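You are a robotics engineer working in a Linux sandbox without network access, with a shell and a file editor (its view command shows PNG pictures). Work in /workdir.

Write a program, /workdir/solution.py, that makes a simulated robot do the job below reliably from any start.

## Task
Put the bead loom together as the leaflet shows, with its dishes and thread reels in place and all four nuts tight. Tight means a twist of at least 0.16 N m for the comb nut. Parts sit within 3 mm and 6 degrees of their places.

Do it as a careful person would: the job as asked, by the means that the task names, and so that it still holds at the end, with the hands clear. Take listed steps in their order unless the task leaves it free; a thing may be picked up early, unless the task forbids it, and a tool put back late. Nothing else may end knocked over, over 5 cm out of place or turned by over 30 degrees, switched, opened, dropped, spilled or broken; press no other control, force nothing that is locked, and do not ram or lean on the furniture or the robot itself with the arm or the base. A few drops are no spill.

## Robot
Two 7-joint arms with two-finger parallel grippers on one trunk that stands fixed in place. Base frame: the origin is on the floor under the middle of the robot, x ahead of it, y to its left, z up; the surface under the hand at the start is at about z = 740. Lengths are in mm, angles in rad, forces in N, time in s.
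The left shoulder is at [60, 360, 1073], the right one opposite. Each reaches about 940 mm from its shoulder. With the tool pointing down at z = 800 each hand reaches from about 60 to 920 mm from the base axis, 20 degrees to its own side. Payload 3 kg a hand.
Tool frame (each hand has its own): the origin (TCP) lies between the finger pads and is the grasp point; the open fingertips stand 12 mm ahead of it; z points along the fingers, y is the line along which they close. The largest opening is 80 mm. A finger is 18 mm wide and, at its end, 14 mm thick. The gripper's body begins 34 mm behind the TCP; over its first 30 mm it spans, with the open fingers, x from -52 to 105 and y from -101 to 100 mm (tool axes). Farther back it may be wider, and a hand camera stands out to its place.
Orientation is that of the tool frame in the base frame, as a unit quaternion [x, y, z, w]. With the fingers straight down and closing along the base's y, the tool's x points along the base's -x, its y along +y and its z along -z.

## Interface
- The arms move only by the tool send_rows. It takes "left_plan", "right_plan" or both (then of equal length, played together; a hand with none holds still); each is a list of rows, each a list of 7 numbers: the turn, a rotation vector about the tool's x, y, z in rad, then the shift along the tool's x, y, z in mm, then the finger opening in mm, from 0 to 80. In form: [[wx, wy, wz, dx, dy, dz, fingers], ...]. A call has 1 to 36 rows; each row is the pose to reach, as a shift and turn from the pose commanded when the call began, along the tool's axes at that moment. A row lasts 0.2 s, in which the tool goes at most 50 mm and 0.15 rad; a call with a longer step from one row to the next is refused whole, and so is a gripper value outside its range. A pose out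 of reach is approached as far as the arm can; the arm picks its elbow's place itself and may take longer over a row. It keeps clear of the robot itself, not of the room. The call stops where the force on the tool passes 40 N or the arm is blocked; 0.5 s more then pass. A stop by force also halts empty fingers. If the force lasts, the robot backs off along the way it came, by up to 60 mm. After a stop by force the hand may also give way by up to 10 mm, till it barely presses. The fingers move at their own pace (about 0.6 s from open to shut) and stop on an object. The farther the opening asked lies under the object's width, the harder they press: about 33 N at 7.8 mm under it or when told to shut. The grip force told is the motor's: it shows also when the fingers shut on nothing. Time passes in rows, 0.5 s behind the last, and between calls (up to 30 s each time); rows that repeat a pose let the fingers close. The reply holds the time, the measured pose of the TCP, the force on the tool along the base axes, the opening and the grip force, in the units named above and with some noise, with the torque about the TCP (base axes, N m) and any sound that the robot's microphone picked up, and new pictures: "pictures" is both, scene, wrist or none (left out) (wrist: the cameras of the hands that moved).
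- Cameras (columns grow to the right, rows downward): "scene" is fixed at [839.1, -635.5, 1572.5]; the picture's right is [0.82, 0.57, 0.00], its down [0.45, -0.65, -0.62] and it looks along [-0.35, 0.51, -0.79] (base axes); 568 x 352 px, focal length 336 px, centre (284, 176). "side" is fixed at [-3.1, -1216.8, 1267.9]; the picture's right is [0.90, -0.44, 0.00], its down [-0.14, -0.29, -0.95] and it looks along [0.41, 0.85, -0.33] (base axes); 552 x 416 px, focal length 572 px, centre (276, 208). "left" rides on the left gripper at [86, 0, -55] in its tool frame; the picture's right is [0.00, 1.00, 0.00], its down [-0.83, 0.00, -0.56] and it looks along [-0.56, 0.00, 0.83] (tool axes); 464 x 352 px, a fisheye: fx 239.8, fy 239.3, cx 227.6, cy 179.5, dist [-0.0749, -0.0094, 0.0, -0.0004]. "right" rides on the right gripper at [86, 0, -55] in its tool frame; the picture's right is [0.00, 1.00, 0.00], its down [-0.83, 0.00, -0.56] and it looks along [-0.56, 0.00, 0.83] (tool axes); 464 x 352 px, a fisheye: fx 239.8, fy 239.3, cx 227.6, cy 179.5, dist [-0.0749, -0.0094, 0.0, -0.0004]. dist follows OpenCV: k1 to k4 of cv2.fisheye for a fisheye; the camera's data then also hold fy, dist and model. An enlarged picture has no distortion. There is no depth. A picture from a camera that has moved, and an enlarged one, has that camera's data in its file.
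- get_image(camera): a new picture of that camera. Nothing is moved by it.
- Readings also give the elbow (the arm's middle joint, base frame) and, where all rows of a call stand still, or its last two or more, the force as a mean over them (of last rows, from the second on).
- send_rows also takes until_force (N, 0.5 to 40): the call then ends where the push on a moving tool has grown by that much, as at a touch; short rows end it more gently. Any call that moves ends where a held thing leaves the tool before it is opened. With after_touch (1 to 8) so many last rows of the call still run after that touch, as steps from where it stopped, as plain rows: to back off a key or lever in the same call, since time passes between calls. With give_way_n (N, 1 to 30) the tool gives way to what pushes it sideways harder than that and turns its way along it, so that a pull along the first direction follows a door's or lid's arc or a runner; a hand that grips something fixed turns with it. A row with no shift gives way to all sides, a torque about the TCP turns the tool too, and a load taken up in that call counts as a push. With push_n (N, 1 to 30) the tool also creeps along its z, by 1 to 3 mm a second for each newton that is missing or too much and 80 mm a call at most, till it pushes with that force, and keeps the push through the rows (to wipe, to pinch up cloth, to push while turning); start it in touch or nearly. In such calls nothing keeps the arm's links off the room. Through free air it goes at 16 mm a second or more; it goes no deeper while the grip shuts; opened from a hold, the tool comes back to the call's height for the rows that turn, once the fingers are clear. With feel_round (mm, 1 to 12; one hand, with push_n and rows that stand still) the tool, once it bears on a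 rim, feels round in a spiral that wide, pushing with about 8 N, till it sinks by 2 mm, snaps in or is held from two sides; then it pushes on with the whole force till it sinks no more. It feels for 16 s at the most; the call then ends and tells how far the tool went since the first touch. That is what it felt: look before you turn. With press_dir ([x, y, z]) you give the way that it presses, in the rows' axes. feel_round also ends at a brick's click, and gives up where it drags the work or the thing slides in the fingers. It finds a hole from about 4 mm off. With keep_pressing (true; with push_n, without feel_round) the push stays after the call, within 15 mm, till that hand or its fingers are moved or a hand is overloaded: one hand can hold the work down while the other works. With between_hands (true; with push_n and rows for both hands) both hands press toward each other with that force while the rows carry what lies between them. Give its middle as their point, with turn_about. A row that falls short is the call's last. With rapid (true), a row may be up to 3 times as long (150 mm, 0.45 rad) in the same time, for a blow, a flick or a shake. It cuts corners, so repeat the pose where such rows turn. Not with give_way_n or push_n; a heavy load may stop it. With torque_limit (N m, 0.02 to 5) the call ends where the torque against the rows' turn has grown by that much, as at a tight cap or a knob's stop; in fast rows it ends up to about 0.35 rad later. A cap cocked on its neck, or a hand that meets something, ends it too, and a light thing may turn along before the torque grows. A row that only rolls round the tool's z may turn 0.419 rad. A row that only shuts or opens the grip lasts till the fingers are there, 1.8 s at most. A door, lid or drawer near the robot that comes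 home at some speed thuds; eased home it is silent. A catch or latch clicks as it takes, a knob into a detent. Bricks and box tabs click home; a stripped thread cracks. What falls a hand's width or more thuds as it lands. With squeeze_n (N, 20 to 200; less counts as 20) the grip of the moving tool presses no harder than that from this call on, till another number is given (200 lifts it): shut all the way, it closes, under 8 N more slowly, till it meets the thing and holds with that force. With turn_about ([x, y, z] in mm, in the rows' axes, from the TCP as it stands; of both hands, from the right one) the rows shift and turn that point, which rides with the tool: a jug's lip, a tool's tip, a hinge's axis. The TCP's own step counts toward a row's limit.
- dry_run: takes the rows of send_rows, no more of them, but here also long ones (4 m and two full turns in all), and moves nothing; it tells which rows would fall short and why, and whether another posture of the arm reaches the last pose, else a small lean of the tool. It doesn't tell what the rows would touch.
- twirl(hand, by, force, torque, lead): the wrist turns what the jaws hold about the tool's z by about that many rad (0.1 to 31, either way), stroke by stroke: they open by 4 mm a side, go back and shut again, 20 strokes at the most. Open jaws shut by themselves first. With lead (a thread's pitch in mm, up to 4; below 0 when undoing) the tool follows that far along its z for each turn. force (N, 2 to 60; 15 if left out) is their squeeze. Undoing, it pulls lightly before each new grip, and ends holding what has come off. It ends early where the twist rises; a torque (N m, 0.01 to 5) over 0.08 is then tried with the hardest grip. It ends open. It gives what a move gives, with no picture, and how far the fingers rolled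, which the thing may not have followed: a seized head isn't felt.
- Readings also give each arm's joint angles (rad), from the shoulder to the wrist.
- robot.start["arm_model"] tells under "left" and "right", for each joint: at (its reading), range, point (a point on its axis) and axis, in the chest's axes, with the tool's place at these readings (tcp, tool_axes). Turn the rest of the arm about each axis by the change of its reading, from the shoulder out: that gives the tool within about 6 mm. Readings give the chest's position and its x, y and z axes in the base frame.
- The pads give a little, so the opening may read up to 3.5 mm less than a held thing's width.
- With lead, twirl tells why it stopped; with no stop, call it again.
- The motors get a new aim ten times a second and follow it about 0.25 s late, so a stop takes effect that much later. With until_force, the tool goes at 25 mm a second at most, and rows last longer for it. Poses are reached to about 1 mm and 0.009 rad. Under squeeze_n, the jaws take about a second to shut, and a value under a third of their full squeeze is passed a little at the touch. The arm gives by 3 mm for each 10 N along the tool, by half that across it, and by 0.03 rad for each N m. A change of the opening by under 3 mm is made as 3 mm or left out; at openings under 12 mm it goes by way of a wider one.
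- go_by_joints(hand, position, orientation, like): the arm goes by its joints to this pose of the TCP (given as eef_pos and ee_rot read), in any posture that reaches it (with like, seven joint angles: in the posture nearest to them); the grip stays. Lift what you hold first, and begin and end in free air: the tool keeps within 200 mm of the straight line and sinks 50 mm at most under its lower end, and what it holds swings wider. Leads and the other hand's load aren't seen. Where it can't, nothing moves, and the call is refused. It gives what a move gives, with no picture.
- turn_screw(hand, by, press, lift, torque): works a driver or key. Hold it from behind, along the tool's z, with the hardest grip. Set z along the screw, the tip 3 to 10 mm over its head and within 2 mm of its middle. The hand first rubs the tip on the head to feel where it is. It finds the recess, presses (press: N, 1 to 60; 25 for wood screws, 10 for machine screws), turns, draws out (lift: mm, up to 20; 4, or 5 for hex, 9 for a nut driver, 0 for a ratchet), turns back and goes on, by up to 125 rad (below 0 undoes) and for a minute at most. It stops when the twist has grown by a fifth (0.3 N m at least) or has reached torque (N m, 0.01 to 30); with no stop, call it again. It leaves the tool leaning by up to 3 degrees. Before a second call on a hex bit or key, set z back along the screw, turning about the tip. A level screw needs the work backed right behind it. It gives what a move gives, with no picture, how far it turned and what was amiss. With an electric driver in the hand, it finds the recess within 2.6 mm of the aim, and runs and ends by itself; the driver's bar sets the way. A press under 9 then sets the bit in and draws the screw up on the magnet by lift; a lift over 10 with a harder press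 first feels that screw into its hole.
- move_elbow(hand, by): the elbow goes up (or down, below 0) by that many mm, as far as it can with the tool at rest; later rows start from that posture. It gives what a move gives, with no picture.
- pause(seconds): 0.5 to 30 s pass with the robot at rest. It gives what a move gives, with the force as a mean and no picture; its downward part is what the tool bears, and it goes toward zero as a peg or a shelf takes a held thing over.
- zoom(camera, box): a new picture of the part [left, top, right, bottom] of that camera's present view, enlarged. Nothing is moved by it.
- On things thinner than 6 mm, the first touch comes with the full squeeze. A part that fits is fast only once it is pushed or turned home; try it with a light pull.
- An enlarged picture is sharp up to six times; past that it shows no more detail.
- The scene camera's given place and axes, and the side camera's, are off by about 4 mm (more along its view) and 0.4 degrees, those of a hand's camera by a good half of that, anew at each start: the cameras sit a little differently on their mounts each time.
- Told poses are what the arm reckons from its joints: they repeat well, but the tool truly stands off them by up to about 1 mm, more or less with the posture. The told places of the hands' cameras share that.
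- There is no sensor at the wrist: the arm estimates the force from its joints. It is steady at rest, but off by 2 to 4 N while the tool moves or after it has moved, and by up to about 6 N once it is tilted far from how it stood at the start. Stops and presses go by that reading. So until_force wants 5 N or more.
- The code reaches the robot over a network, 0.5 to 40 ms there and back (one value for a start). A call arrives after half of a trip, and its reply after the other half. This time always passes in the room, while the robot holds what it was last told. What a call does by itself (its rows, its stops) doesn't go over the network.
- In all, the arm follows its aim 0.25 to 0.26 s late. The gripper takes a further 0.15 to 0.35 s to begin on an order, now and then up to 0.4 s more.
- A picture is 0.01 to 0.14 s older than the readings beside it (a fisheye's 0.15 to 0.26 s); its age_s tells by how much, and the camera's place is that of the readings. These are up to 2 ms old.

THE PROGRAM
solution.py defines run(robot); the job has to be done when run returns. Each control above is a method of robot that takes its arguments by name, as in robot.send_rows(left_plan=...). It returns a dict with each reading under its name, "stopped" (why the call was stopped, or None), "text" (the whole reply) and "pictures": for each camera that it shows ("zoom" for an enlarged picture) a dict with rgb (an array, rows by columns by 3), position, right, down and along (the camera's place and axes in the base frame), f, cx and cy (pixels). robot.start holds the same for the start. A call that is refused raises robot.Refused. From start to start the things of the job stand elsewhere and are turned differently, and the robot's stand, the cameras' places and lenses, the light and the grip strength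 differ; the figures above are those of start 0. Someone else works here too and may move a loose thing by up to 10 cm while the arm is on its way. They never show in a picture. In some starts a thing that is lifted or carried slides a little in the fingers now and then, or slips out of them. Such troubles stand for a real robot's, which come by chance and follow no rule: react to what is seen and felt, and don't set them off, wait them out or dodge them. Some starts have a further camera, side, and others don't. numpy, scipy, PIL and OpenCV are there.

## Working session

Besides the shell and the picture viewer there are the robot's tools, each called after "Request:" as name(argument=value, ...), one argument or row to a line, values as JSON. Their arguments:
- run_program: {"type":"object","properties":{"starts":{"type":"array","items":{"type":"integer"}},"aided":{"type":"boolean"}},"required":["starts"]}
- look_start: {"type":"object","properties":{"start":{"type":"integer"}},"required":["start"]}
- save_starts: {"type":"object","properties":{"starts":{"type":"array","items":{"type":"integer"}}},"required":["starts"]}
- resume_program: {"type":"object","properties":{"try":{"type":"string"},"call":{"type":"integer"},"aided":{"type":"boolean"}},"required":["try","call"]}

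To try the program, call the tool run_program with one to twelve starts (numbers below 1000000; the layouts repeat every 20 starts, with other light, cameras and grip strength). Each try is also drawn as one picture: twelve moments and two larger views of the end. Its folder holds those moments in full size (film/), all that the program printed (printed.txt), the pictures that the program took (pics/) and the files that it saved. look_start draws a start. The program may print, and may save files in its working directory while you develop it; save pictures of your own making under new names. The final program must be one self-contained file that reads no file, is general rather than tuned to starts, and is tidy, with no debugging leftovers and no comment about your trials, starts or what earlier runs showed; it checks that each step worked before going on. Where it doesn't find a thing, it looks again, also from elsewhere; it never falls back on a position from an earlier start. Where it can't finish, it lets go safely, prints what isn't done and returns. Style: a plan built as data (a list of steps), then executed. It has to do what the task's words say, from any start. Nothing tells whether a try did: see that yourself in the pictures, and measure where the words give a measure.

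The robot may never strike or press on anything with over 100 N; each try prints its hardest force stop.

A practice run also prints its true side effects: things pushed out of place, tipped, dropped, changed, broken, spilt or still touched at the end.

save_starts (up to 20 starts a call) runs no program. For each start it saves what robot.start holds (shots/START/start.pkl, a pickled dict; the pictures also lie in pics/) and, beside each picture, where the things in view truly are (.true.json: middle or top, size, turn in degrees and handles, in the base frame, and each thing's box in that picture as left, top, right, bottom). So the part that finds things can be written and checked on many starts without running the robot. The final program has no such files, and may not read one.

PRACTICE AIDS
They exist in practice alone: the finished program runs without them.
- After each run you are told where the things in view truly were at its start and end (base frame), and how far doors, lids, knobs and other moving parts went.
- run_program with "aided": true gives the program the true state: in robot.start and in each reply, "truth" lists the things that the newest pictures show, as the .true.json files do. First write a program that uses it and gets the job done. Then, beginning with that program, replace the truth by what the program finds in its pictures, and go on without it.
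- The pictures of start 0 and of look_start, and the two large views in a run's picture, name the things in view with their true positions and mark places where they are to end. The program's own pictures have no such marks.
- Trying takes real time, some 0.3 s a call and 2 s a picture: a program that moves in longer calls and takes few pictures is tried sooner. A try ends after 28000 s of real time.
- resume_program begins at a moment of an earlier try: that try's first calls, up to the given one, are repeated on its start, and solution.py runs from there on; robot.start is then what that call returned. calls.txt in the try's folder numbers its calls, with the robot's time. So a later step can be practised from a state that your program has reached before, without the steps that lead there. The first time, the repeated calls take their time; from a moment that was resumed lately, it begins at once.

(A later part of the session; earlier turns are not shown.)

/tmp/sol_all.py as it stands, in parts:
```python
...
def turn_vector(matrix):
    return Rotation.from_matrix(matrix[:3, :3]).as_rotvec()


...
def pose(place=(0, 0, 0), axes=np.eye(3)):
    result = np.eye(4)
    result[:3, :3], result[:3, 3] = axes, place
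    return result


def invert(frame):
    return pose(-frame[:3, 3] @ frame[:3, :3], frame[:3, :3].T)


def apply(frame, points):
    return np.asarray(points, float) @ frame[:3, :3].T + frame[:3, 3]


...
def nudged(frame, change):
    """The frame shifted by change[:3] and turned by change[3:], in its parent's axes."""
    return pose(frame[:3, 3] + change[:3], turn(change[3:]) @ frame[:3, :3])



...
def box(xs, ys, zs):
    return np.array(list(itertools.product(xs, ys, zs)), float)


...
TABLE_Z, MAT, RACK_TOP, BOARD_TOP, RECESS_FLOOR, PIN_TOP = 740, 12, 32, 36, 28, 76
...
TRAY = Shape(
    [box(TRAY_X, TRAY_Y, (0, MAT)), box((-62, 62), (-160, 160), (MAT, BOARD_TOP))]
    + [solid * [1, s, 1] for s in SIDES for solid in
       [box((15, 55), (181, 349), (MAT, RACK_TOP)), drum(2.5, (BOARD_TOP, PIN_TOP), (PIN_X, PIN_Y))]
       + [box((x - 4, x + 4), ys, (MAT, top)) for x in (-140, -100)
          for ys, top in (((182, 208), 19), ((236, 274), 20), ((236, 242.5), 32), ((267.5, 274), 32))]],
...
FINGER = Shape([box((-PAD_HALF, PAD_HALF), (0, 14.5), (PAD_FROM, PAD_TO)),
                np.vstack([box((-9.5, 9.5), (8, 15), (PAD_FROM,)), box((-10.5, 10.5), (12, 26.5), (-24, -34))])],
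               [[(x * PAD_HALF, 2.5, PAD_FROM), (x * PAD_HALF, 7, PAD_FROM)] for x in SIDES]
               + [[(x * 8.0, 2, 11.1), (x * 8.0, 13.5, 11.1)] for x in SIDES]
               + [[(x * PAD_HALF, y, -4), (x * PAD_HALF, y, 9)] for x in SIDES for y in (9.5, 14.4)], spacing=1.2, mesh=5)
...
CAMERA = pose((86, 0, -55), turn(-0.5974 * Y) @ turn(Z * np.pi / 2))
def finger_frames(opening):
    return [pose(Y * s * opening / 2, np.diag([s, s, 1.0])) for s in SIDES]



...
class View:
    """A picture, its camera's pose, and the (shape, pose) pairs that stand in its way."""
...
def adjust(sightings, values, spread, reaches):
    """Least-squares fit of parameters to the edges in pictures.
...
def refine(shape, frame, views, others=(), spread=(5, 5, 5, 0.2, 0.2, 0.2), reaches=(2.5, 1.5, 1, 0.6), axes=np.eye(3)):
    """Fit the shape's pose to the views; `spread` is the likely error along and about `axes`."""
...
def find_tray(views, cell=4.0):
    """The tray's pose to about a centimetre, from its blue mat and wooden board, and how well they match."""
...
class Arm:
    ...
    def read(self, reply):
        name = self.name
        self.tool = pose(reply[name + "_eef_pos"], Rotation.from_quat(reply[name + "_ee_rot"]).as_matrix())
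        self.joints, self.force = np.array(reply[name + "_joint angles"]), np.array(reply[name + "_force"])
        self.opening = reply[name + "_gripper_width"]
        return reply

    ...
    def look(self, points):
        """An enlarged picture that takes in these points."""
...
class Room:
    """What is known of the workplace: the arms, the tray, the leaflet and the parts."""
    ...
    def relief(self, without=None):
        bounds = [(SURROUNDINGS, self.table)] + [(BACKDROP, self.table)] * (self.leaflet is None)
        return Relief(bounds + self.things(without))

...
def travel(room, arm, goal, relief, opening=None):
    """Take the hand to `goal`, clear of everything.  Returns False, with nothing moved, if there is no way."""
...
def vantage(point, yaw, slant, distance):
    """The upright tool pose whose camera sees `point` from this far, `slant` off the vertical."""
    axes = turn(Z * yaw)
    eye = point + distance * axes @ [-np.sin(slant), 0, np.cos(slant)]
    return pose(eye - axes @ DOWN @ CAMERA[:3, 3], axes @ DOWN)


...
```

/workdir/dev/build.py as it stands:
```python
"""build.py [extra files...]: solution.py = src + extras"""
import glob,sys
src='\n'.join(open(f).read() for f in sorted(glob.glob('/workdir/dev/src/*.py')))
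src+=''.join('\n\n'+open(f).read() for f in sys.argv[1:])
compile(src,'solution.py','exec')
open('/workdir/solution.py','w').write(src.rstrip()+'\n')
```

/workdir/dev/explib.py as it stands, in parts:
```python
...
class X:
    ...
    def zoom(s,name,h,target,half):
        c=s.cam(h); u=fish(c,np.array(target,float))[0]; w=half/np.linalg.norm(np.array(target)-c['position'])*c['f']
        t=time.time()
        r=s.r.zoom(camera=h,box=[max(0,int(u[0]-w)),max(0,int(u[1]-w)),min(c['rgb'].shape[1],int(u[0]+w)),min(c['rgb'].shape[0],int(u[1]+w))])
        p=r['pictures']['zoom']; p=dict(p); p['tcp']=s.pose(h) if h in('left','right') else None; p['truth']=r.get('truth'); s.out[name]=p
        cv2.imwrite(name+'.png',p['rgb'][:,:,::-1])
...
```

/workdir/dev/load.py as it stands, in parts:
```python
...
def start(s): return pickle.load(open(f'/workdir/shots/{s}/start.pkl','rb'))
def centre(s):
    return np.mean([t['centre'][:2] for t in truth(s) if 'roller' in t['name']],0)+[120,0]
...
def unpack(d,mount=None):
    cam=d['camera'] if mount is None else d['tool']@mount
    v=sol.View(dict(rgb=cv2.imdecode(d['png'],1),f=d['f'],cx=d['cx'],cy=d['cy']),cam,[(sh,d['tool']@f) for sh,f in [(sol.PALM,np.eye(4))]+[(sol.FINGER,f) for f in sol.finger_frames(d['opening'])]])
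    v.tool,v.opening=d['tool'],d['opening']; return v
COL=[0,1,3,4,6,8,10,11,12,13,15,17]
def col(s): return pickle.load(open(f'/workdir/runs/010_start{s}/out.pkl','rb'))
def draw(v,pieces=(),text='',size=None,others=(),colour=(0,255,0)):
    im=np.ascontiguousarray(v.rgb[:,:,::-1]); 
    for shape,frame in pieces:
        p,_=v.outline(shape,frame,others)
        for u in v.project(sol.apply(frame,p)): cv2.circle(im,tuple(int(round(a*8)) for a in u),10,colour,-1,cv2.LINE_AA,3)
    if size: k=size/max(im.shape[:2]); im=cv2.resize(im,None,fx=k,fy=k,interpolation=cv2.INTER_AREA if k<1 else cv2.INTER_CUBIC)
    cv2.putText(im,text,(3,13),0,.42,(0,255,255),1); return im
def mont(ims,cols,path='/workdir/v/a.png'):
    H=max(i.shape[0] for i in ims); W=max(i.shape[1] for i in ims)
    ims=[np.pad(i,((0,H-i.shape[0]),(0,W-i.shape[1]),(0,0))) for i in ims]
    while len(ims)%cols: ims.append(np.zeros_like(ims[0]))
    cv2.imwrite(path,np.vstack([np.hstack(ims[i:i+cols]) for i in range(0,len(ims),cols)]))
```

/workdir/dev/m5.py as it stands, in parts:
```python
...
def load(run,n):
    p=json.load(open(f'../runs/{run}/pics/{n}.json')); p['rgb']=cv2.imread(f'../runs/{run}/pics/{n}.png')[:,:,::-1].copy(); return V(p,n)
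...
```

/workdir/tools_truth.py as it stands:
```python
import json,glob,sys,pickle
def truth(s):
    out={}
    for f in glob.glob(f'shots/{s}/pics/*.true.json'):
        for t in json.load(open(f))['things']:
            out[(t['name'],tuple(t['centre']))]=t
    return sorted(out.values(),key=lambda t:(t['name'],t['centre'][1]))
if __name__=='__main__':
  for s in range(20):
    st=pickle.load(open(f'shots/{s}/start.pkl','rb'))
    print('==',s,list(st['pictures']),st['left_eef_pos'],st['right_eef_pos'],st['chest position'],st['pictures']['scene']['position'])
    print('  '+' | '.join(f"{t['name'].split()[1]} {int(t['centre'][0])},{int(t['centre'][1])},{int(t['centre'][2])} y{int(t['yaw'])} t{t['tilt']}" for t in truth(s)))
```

View /workdir/v/a.png

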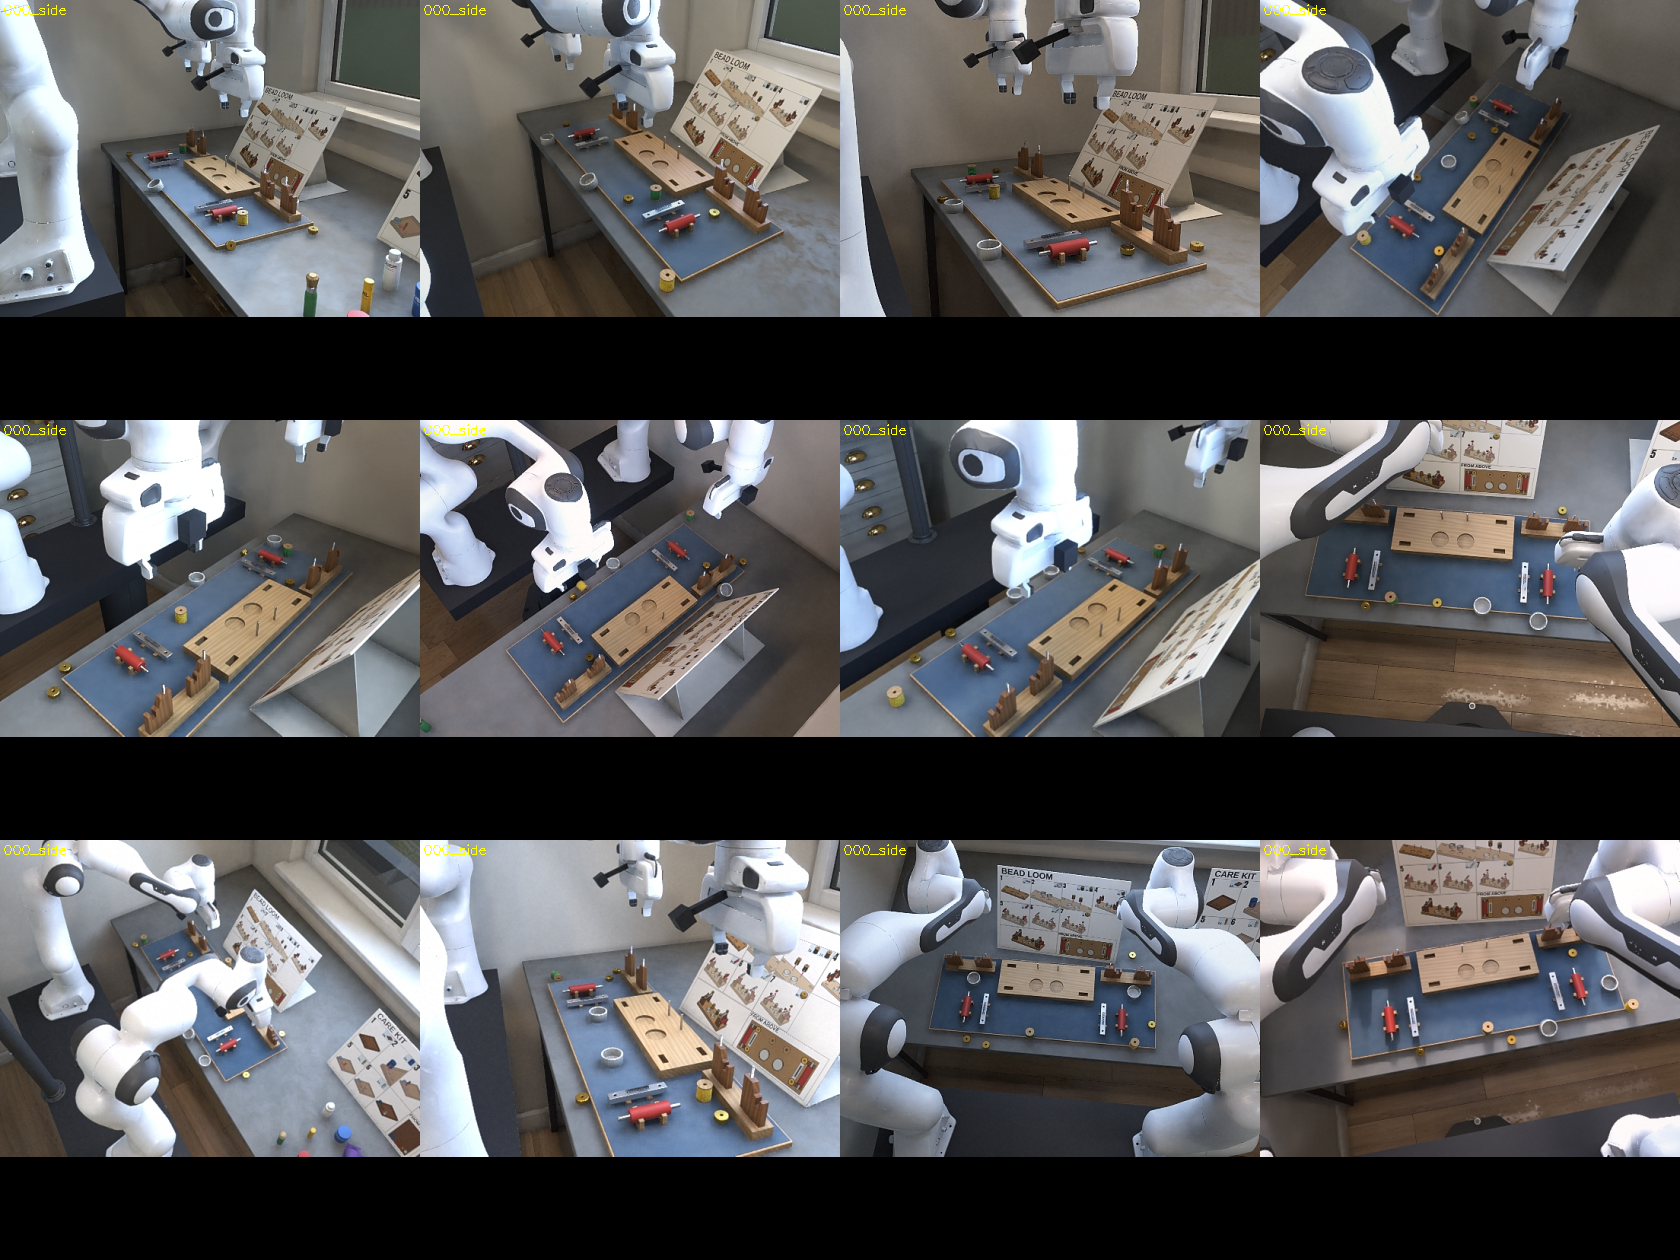

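```bash
cd /workdir/dev && python3 -c "
from load import *
ims=[]
for s in COL:
    o=col(s)
    if 'leaflet' in o:
        v=unpack(o['leaflet']); im=draw(v)[::-1,::-1].copy(); cv2.putText(im,str(s),(3,13),0,.5,(0,255,255),1); ims.append(im[60:400])
    else: print('none',s)
mont(ims,4)"
```

```text
none 4
none 8
```

View /workdir/v/a.png

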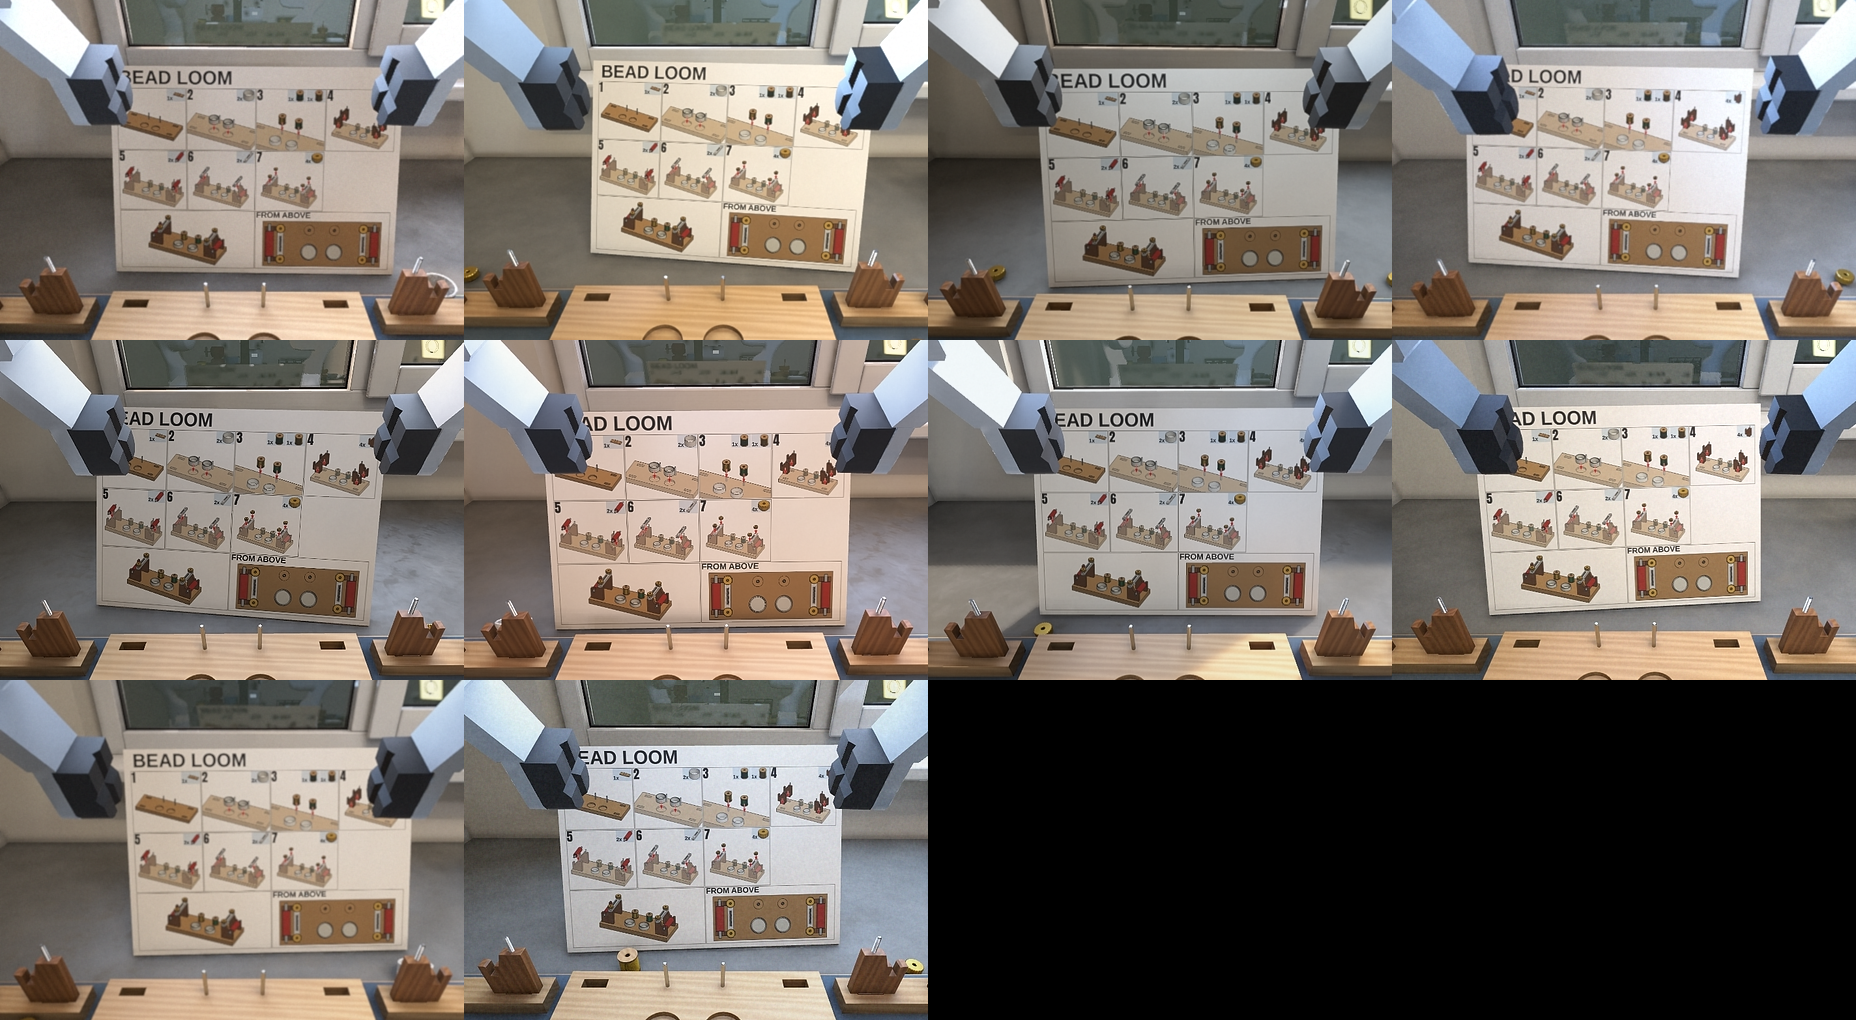

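```bash
cd /workdir/dev && cat > t_cal.py <<'E'
from load import *
from sol import *
import time
def cal(o,n,ks=(0,1,2,3,4),fing=False,verbose=False):
    views=[unpack(o[f'board_{n}_{k}']) for k in ks if f'board_{n}_{k}' in o]
    tray=o['tray']; x=np.zeros(12)
    def mount(c): return nudged(CAMERA,c[:6])
    def where(c): return nudged(tray,c[6:])
    for reaches in ((12,8,6,4),(3,2,1.5),(1,.6,.6)):
        S=[]
        for v in views:
            v.camera=v.tool@mount(x)
            S.append((v,TRAY,where(x),(),lambda c,v=v: invert(v.tool@mount(c))@where(c)))
        x,sup=adjust(S,x,[3,3,3,.005,.005,.005,15,15,1,.002,.002,.03],reaches)
    return mount(x),where(x),x,[s.mean() for s in sup],views
if __name__=='__main__':
  res={}
  for s in COL:
    o=col(s)
    for n in('left','right'):
        t=time.time()
        m,tr,x,sup,views=cal(o,n); res[s,n]=m,tr
        _,tr3,x3,_,_=cal(o,n,(0,1,2))
        print(s,n,'mount',x[:3],np.degrees(x[3:6]),'tray',tr[:3,3]-[*centre(s),740],np.degrees(x[9:]),np.array(sup),'3v',x3[:3]-x[:3])
        if s==3 and n=='left': mont([draw(v,[(TRAY,tr)],size=380) for v in views],5)
  pickle.dump(res,open('dev/cal.pkl','wb'))
E
python3 t_cal.py
```

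```text
0 left mount [-2.5  -0.72 -0.38] [ 0.02  0.23 -0.26] tray [ 0.77  1.09 -0.07] [ 0.09 -0.    0.37] [0.96 0.72 0.88 0.94 0.96] 3v [ 0.57 -0.03 -0.  ]
0 right mount [ 1.58  0.48 -0.03] [ 0.13  0.17 -0.01] tray [ 0.02 -0.63  0.04] [ 0.02  0.05 -0.08] [0.95 0.97 0.94 0.95 0.95] 3v [ 0.28 -0.08  0.12]
1 left mount [-1.31  2.9  -2.86] [ 0.11  0.22 -0.21] tray [-13.56   0.94  -0.3 ] [-0.03  0.04  0.14] [0.32 0.29 0.26 0.22 0.29] 3v [ 2.42 -0.84  1.49]
1 right mount [-1.32 -0.97  1.59] [ 0.03 -0.1  -0.13] tray [-13.3    0.69   0.18] [-0.04 -0.03  0.02] [0.3  0.3  0.32 0.26 0.29] 3v [ 1.37 -0.36  0.07]
3 left mount [-0.54 -1.11  0.61] [-0.42  0.06 -0.01] tray [0.56 0.05 0.16] [0.06 0.03 0.27] [0.95 0.89 0.95 0.92 0.91] 3v [0.32 0.62 0.34]
3 right mount [1.02 0.91 1.4 ] [ 0.32 -0.15 -0.15] tray [0.12 0.99 0.13] [ 0.01  0.06 -0.  ] [0.93 0.93 0.92 0.95 0.92] 3v [0.18 0.11 0.02]
4 left mount [ 4.42  2.28 -2.7 ] [-0.19 -0.19  0.2 ] tray [-0.09  0.13 -0.32] [ 0.02  0.08 -0.13] [0.96 0.91 0.98 0.98 0.92] 3v [0.13 0.08 0.19]
4 right mount [-0.17 -2.59 -1.55] [0.01 0.16 0.17] tray [-0.35  0.89 -0.18] [0.08 0.09 0.13] [0.96 0.87 0.93 0.96 0.93] 3v [0.43 0.04 0.17]
6 left mount [ 1.15 -2.15 -0.94] [-0.13  0.06  0.03] tray [ 0.4   0.06 -0.3 ] [ 0.1  -0.01  0.2 ] [0.95 0.92 0.91 0.86 0.91] 3v [-1.01  1.5  -0.04]
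6 right mount [ 0.16 -1.1  -1.56] [0.07 0.03 0.13] tray [ 0.06  0.33 -0.13] [-0.04  0.05 -0.09] [0.95 0.94 0.95 0.91 0.91] 3v [ 0.22 -0.1   0.16]
8 left mount [ 0.49  1.45 -2.44] [-0.21  0.06 -0.07] tray [-0.24  0.4  -0.24] [0.01 0.1  0.16] [0.89 0.86 0.85 0.87 0.87] 3v [0.51 0.42 0.13]
8 right mount [-0.53 -0.5   0.98] [ 0.19 -0.1  -0.19] tray [0.43 0.38 0.18] [0.   0.08 0.13] [0.81 0.93 0.93 0.96 0.92] 3v [-0.11  0.25  0.12]
10 left mount [-2.38  1.5   1.74] [-0.06 -0.18 -0.15] tray [0.19 0.37 0.3 ] [0.07 0.16 0.03] [0.92 0.86 0.89 0.88 0.89] 3v [-0.06  0.31  0.26]
10 right mount [-0.62  0.16  0.02] [-0.23 -0.09 -0.08] tray [-0.18  1.09 -0.09] [ 0.04 -0.06  0.12] [0.94 0.54 0.94 0.96 0.89] 3v [-0.24  1.4  -0.02]
11 left mount [-1.63  1.07  0.54] [0.05 0.13 0.21] tray [0.37 0.57 0.02] [ 0.07 -0.01 -0.02] [0.93 0.96 0.97 0.95 0.93] 3v [0.09 0.17 0.05]
11 right mount [ 0.09 -0.88 -1.07] [-0.06  0.21  0.05] tray [ 0.63  0.53 -0.24] [-0.   -0.02 -0.02] [0.97 0.95 0.98 0.98 0.95] 3v [ 0.03  0.06 -0.11]
12 left mount [-1.6   0.23  1.69] [0.04 0.17 0.04] tray [0.52 0.1  0.28] [ 0.01 -0.02  0.07] [0.94 0.9  0.93 0.96 0.85] 3v [-0.25  0.62  0.1 ]
12 right mount [ 0.15  2.39 -0.72] [-0.12 -0.15  0.27] tray [ 0.08  0.03 -0.03] [-0.09  0.07 -0.07] [0.95 0.91 0.9  0.92 0.95] 3v [ 0.47 -0.19  0.17]
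13 left mount [ 0.34  1.92 -1.5 ] [-0.19  0.09 -0.08] tray [-0.16 -0.02 -0.03] [0.03 0.05 0.01] [0.94 0.95 0.91 0.94 0.9 ] 3v [-0.54  0.78  0.18]
13 right mount [ 0.65  0.38 -1.56] [ 0.18 -0.08  0.2 ] tray [ 0.37 -0.18 -0.18] [-0.07  0.05 -0.17] [0.97 0.94 0.91 0.94 0.95] 3v [ 0.3  -0.18  0.1 ]
15 left mount [ 3.84 -0.88 -4.19] [-0.17  0.16  0.27] tray [-0.46  0.17 -0.43] [ 0.01  0.   -0.24] [0.93 0.95 0.96 0.93 0.93] 3v [ 0.13 -0.15  0.21]
15 right mount [-2.85 -2.04 -0.15] [ 0.03 -0.21 -0.18] tray [-0.37  0.08 -0.02] [-0.02  0.05  0.12] [0.94 0.91 0.95 0.92 0.92] 3v [0.2  0.18 0.08]
17 left mount [-4.39 -0.38  2.82] [-0.16 -0.1  -0.25] tray [-0.13  0.57  0.36] [0.07 0.04 0.23] [0.95 0.94 0.89 0.93 0.95] 3v [0.38 0.28 0.16]
17 right mount [-0.23 -1.63 -0.21] [0.05 0.02 0.46] tray [ 0.49  0.29 -0.04] [-0.1   0.09 -0.51] [0.95 0.67 0.93 0.97 0.88] 3v [ 0.39 -0.36  0.07]
```

View /workdir/v/a.png

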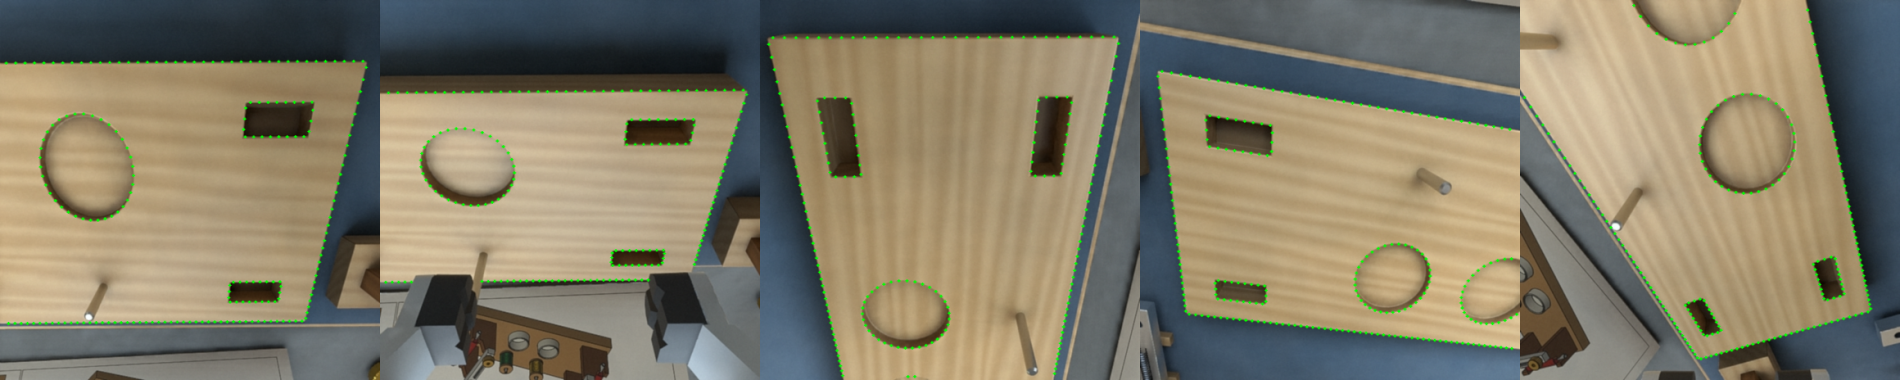

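```bash
cd /workdir/dev && cat > t_cal2.py <<'E'
from t_cal import *
import json,glob
res=pickle.load(open('dev/cal.pkl','rb'))
for s,n in((0,'left'),(10,'right'),(17,'right'),(6,'left'),(11,'left')):
    o=col(s); m,tr=res[s,n]
    J=[json.load(open(f)) for f in sorted(glob.glob(f'runs/010_start{s}/pics/*zoom.json'))]
    keys=[k for k in o if k not in('truth','tray')]
    for k in range(5):
        key=f'board_{n}_{k}'; v=unpack(o[key],m)
        f=refine(TRAY,tr,[v],spread=(3,3,3,.001,.001,.02))
        j=J[keys.index(key)]; j=j.get('camera',j)
        d=f.frame@invert(tr); P=apply(tr,(0,80 if n=='left' else -80,36))
        print(s,n,k,apply(d,P)-P,np.degrees(turn_vector(d)),round(f.share,2),'told-derived',np.array(j['position'])-(v.tool@CAMERA)[:3,3],j.get('age_s'))
E
python3 t_cal2.py
```

```text
0 left 0 [ 0.06 -0.01  0.16] [ 0.01 -0.   -0.02] 0.94 told-derived [ 0.02 -0.02 -0.08] 0.218
0 left 1 [ 0.02  0.23 -0.64] [ 0.01  0.01 -0.13] 0.94 told-derived [ 0.23 -0.04  0.15] 0.218
0 left 2 [-0.04 -0.3   0.03] [ 0.02 -0.    0.03] 0.94 told-derived [-0.24 -0.62 -0.63] 0.211
0 left 3 [0.13 0.04 0.03] [-0.    0.01 -0.04] 0.94 told-derived [-0.7  -0.15 -0.06] 0.218
0 left 4 [-0.05  0.02  0.12] [-0.    0.01 -0.04] 0.94 told-derived [-0.21 -0.01 -0.12] 0.203
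10 right 0 [-0.08  0.01  0.27] [0.01 0.   0.06] 0.94 told-derived [-0.11 -0.72 -1.02] 0.207
10 right 1 [ 0.36  0.13 -1.2 ] [ 0.01  0.02 -0.01] 0.92 told-derived [-0.19 -0.91 -0.98] 0.21
10 right 2 [0.1  0.02 0.1 ] [ 0.    0.01 -0.  ] 0.95 told-derived [-0.68 -0.24 -0.86] 0.188
10 right 3 [-0.04 -0.03  0.13] [-0.    0.01 -0.02] 0.95 told-derived [-0.55 -0.47 -0.79] 0.206
10 right 4 [ 0.19 -0.02 -0.2 ] [0.01 0.01 0.08] 0.93 told-derived [-0.31 -0.94 -0.82] 0.191
17 right 0 [ 0.02 -0.07 -0.05] [ 0.01 -0.    0.03] 0.93 told-derived [ 0.78 -0.85 -0.63] 0.231
17 right 1 [-0.01 -0.89 -0.23] [0.01 0.   0.02] 0.92 told-derived [ 0.88 -0.75 -0.93] 0.252
17 right 2 [-0.06  0.08  0.28] [ 0.01  0.   -0.02] 0.96 told-derived [ 0.54 -0.5  -0.84] 0.25
17 right 3 [ 0.06  0.01 -0.01] [ 0.01  0.01 -0.03] 0.96 told-derived [ 0.37 -0.9  -0.88] 0.249
17 right 4 [ 0.07 -0.31 -0.04] [0.   0.   0.12] 0.93 told-derived [ 0.63 -1.21 -0.74] 0.23
6 left 0 [ 0.05 -0.01  0.14] [-0.   -0.   -0.01] 0.93 told-derived [-0.07 -0.24 -0.05] 0.234
6 left 1 [-0.09 -0.04  0.2 ] [ 0.    0.01 -0.02] 0.91 told-derived [ 0.14 -0.65 -0.24] 0.238
6 left 2 [-0.1  -0.1  -0.17] [ 0.01 -0.    0.03] 0.92 told-derived [-0.24 -0.63 -0.11] 0.226
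6 left 3 [ 0.17  0.11 -0.13] [-0.01  0.01  0.02] 0.9 told-derived [-0.85 -0.38 -0.07] 0.219
6 left 4 [-0.18  0.01  0.02] [-0.01  0.    0.02] 0.92 told-derived [-0.3  -0.03 -0.43] 0.22
11 left 0 [-0.09 -0.1  -0.18] [-0.   -0.01  0.02] 0.95 told-derived [0.48 0.61 0.02] 0.24
11 left 1 [ 0.08 -0.03 -0.01] [ 0.   -0.   -0.05] 0.93 told-derived [0.1  0.76 0.16] 0.227
11 left 2 [ 0.03  0.04 -0.1 ] [ 0.    0.   -0.02] 0.96 told-derived [-0.07  0.02 -0.38] 0.227
11 left 3 [-0.06 -0.11 -0.1 ] [-0.    0.01  0.05] 0.95 told-derived [-0.61  0.35 -0.31] 0.234
11 left 4 [0.07 0.11 0.2 ] [ 0.02  0.   -0.05] 0.95 told-derived [-0.07  0.99  0.04] 0.209
```

```bash
cd /workdir && cat > dev/x_settle.py <<'E'
import pickle, time, traceback
def pack(v):
    return dict(png=cv2.imencode('.png',v.rgb)[1],camera=v.camera,tool=v.tool,opening=v.opening,f=v.focal,cx=v.centre[0]+.5,cy=v.centre[1]+.5)
def run(robot):
    out={}
    room=Room(robot)
    room.tray,q=find_tray([View(p) for p in robot.start['pictures'].values()]); room.tray=pose(room.tray[:3,3]); room.table=T=room.tray
    rel=room.relief(); arm=room.arms[1]; s=-1; out['tray']=T
    for k,(yaw,slant,op) in enumerate(((0,.2,80),(0,.7,50),(1.57,.5,24),(0,.7,50),(0,.2,80),(0,.7,80),(0,.45,80),(0,.2,80))):
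        travel(room,arm,vantage(apply(T,(0,s*80,BOARD_TOP)),yaw,slant,190),rel,op)
        for j in range(3):
            out[k,j]=pack(arm.look(apply(T,box((-66,66),(s*5,s*165),(BOARD_TOP,)))))
            arm.read(robot.pause(seconds=0.5+j))
    pickle.dump(out,open('out.pkl','wb'))
E
python3 dev/build.py dev/x_settle.py
```

```text
(no output)
```

Request:
run_program(
  starts=[10,17],
  aided=true,
)

```text
start 10: the program ran to its end; ended at 70 s after 65 calls; force stops 0; side effects: none; picture: runs/011_start10/film.png
truly, at the start (base frame, mm): loom cheek middle [530.0, 203.0, 808.0], turned -90.0 degrees; loom cheek middle [530.0, 303.0, 808.0], turned -90.0 degrees; loom cheek middle [530.0, -232.0, 808.0], turned 90.0 degrees; loom cheek middle [530.0, -332.0, 808.0], turned 90.0 degrees; warp roller middle [375.0, 240.0, 772.0], turned 90.0 degrees; warp comb middle [375.0, 180.0, 768.0], turned -90.0 degrees; bead dish middle [413.0, 320.0, 763.0], turned 84.0 degrees; thread reel middle [373.0, 90.0, 768.0], turned -95.0 degrees; warp roller middle [375.0, -270.0, 772.0], turned 90.0 degrees; warp comb middle [375.0, -210.0, 768.0], turned -90.0 degrees; bead dish middle [463.0, -338.0, 763.0], turned 128.0 degrees; thread reel middle [468.0, 316.0, 768.0], turned 119.0 degrees; comb nut middle [274.0, 179.0, 747.0], turned -96.0 degrees; comb nut middle [471.0, 212.0, 759.0], turned -68.0 degrees; comb nut middle [584.0, -295.0, 751.0], turned 179.0 degrees; comb nut middle [327.0, -415.0, 747.0], turned 75.0 degrees
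truly, at the end (base frame, mm): loom cheek middle [530.0, 203.0, 808.0], turned -90.0 degrees; loom cheek middle [530.0, 303.0, 808.0], turned -90.0 degrees; loom cheek middle [530.0, -232.0, 808.0], turned 90.0 degrees; loom cheek middle [530.0, -332.0, 808.0], turned 90.0 degrees; warp roller middle [375.0, 240.0, 772.0], turned 90.0 degrees; warp comb middle [375.0, 180.0, 768.0], turned -90.0 degrees; bead dish middle [413.0, 320.0, 763.0], turned 84.0 degrees; thread reel middle [373.0, 90.0, 768.0], turned -95.0 degrees; warp roller middle [375.0, -270.0, 772.0], turned 90.0 degrees; warp comb middle [375.0, -210.0, 768.0], turned -90.0 degrees; bead dish middle [463.0, -338.0, 763.0], turned 128.0 degrees; thread reel middle [468.0, 316.0, 768.0], turned 119.0 degrees; comb nut middle [274.0, 179.0, 747.0], turned -96.0 degrees; comb nut middle [471.0, 212.0, 759.0], turned -68.0 degrees; comb nut middle [584.0, -295.0, 751.0], turned 179.0 degrees; comb nut middle [327.0, -415.0, 747.0], turned 75.0 degrees

start 17: the program ran to its end; ended at 68 s after 65 calls; force stops 0; side effects: none; picture: runs/011_start17/film.png
truly, at the start (base frame, mm): loom cheek middle [630.0, 303.0, 808.0], turned -90.0 degrees; loom cheek middle [630.0, 403.0, 808.0], turned -90.0 degrees; loom cheek middle [630.0, -132.0, 808.0], turned 90.0 degrees; loom cheek middle [630.0, -232.0, 808.0], turned 90.0 degrees; warp roller middle [475.0, 340.0, 772.0], turned 90.0 degrees; warp comb middle [475.0, 280.0, 768.0], turned -90.0 degrees; bead dish middle [369.0, -177.0, 751.0], turned -155.0 degrees; thread reel middle [690.0, 182.0, 756.0], turned -97.0 degrees; warp roller middle [475.0, -170.0, 772.0], turned 90.0 degrees; warp comb middle [475.0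, -110.0, 768.0], turned -90.0 degrees; bead dish middle [373.0, -47.0, 757.0], turned -6.0 degrees; thread reel middle [429.0, 485.0, 756.0], turned 44.0 degrees; comb nut middle [564.0, 299.0, 759.0], turned 13.0 degrees; comb nut middle [382.0, 480.0, 747.0], turned -106.0 degrees; comb nut middle [475.0, -300.0, 747.0], turned -36.0 degrees; comb nut middle [689.0, -224.0, 747.0], turned -17.0 degrees
truly, at the end (base frame, mm): loom cheek middle [630.0, 303.0, 808.0], turned -90.0 degrees; loom cheek middle [630.0, 403.0, 808.0], turned -90.0 degrees; loom cheek middle [630.0, -132.0, 808.0], turned 90.0 degrees; loom cheek middle [630.0, -232.0, 808.0], turned 90.0 degrees; warp roller middle [475.0, 340.0, 772.0], turned 90.0 degrees; warp comb middle [475.0, 280.0, 768.0], turned -90.0 degrees; bead dish middle [369.0, -177.0, 751.0], turned -155.0 degrees; thread reel middle [690.0, 182.0, 756.0], turned -97.0 degrees; warp roller middle [475.0, -170.0, 772.0], turned 90.0 degrees; warp comb middle [475.0, -110.0, 768.0], turned -90.0 degrees; bead dish middle [373.0, -47.0, 757.0], turned -6.0 degrees; thread reel middle [429.0, 485.0, 756.0], turned 44.0 degrees; comb nut middle [564.0, 299.0, 759.0], turned 13.0 degrees; comb nut middle [382.0, 480.0, 747.0], turned -106.0 degrees; comb nut middle [475.0, -300.0, 747.0], turned -36.0 degrees; comb nut middle [689.0, -224.0, 747.0], turned -17.0 degrees
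```

```bash
cd /workdir/dev && cat > t_settle.py <<'E'
from t_cal import *
res=pickle.load(open('dev/cal.pkl','rb'))
for s in (10,17):
    o=pickle.load(open(f'runs/011_start{s}/out.pkl','rb')); m,tr=res[s,'right']
    for k in range(8):
        L=[]
        for j in range(3):
            v=unpack(o[k,j],m)
            f=refine(TRAY,tr,[v],spread=(3,3,3,.001,.001,.02))
            d=f.frame@invert(tr); P=apply(tr,(0,-80,36))
            L.append(f"{apply(d,P)-P} tcp{v.tool[:3,3]-o[k,0]['tool'][:3,3]}")
        print(s,k,' | '.join(L))
E
python3 t_settle.py
```

```text
10 0 [-0.03  0.22 -0.02] tcp[0. 0. 0.] | [-0.06  0.27  0.05] tcp[ 0.1 -0.3  0.1] | [-0.07  0.29  0.07] tcp[ 0.1 -0.3  0.1]
10 1 [ 0.27  0.14 -0.14] tcp[0. 0. 0.] | [ 0.32 -0.02 -0.26] tcp[ 0.1 -0.1  0. ] | [ 0.29 -0.01 -0.24] tcp[ 0.1 -0.1  0. ]
10 2 [-0.2   0.03 -0.01] tcp[0. 0. 0.] | [-0.2  -0.03 -0.01] tcp[0. 0. 0.] | [-0.29 -0.09 -0.02] tcp[-0.1 -0.1  0. ]
10 3 [ 0.38  0.01 -0.36] tcp[0. 0. 0.] | [ 0.33 -0.03 -0.34] tcp[-0.1  0.  -0.1] | [ 0.32 -0.03 -0.35] tcp[-0.1  0.  -0.1]
10 4 [ 0.16  0.18 -0.16] tcp[0. 0. 0.] | [0.12 0.16 0.  ] tcp[-0.1  0.   0. ] | [0.12 0.16 0.03] tcp[-0.1  0.   0. ]
10 5 [ 0.44 -0.02 -0.21] tcp[0. 0. 0.] | [ 0.52 -0.06 -0.29] tcp[ 0.1  0.  -0.1] | [ 0.5  -0.06 -0.29] tcp[ 0.1  0.  -0.1]
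10 6 [ 0.19 -0.02 -0.22] tcp[0. 0. 0.] | [ 0.19  0.03 -0.17] tcp[0.  0.1 0.1] | [ 0.21  0.04 -0.12] tcp[0.  0.1 0.1]
10 7 [-0.13  0.08 -0.13] tcp[0. 0. 0.] | [-0.15  0.03 -0.05] tcp[-0.1  0.   0. ] | [-0.14  0.02 -0.04] tcp[-0.1  0.   0. ]
17 0 [ 0.11 -0.73  0.11] tcp[0. 0. 0.] | [ 0.03  0.18 -0.06] tcp[ 0.1 -0.1  0.3] | [ 0.05  0.18 -0.06] tcp[ 0.1 -0.1  0.3]
17 1 [ 0.63 -0.67 -0.16] tcp[0. 0. 0.] | [ 0.35 -0.53 -0.13] tcp[ 0.1  0.  -0.1] | [ 0.36 -0.54 -0.04] tcp[0.1 0.  0. ]
17 2 [ 0.25  0.01 -0.1 ] tcp[0. 0. 0.] | [ 0.23 -0.08 -0.19] tcp[0.  0.  0.1] | [ 0.24 -0.08 -0.16] tcp[0.  0.  0.1]
17 3 [ 0.41 -0.53 -0.05] tcp[0. 0. 0.] | [ 0.35 -0.54 -0.07] tcp[0. 0. 0.] | [ 0.4  -0.56 -0.02] tcp[0.1 0.  0. ]
17 4 [-0.29  0.21 -0.25] tcp[0. 0. 0.] | [-0.05  0.08 -0.02] tcp[-0.1  0.   0.2] | [-0.05  0.09 -0.08] tcp[-0.1  0.   0.1]
17 5 [ 0.35 -0.51 -0.38] tcp[0. 0. 0.] | [ 0.2  -0.46 -0.19] tcp[0.1 0.  0. ] | [ 0.19 -0.46 -0.24] tcp[0.1 0.  0. ]
17 6 [ 0.4  -0.24 -0.14] tcp[0. 0. 0.] | [ 0.41 -0.2   0.  ] tcp[-0.1  0.   0. ] | [ 0.41 -0.21  0.02] tcp[-0.1  0.   0. ]
17 7 [0.27 0.42 0.23] tcp[0. 0. 0.] | [-0.03  0.23 -0.01] tcp[-0.1  0.   0.1] | [ 0.01  0.23 -0.09] tcp[-0.1  0.   0. ]
```

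```bash
cd /workdir/dev && cat > t_fing.py <<'E'
from t_cal import *
res=pickle.load(open('dev/cal.pkl','rb'))
ims=[]
for s,n in((11,'right'),(4,'left'),(12,'right')):
    o=col(s); m,tr=res[s,n]
    for key in ('0_-1','0_1','1_1','2_0'):
        v=unpack(o[f'finger_{n}_{key}'],m); v.blockers=[]
        ims.append(draw(v,[(FINGER,v.tool@f) for f in finger_frames(v.opening)],f'{s} {n} {key} {v.opening}'))
mont(ims,4)
E
python3 t_fing.py
```

```text
(no output)
```

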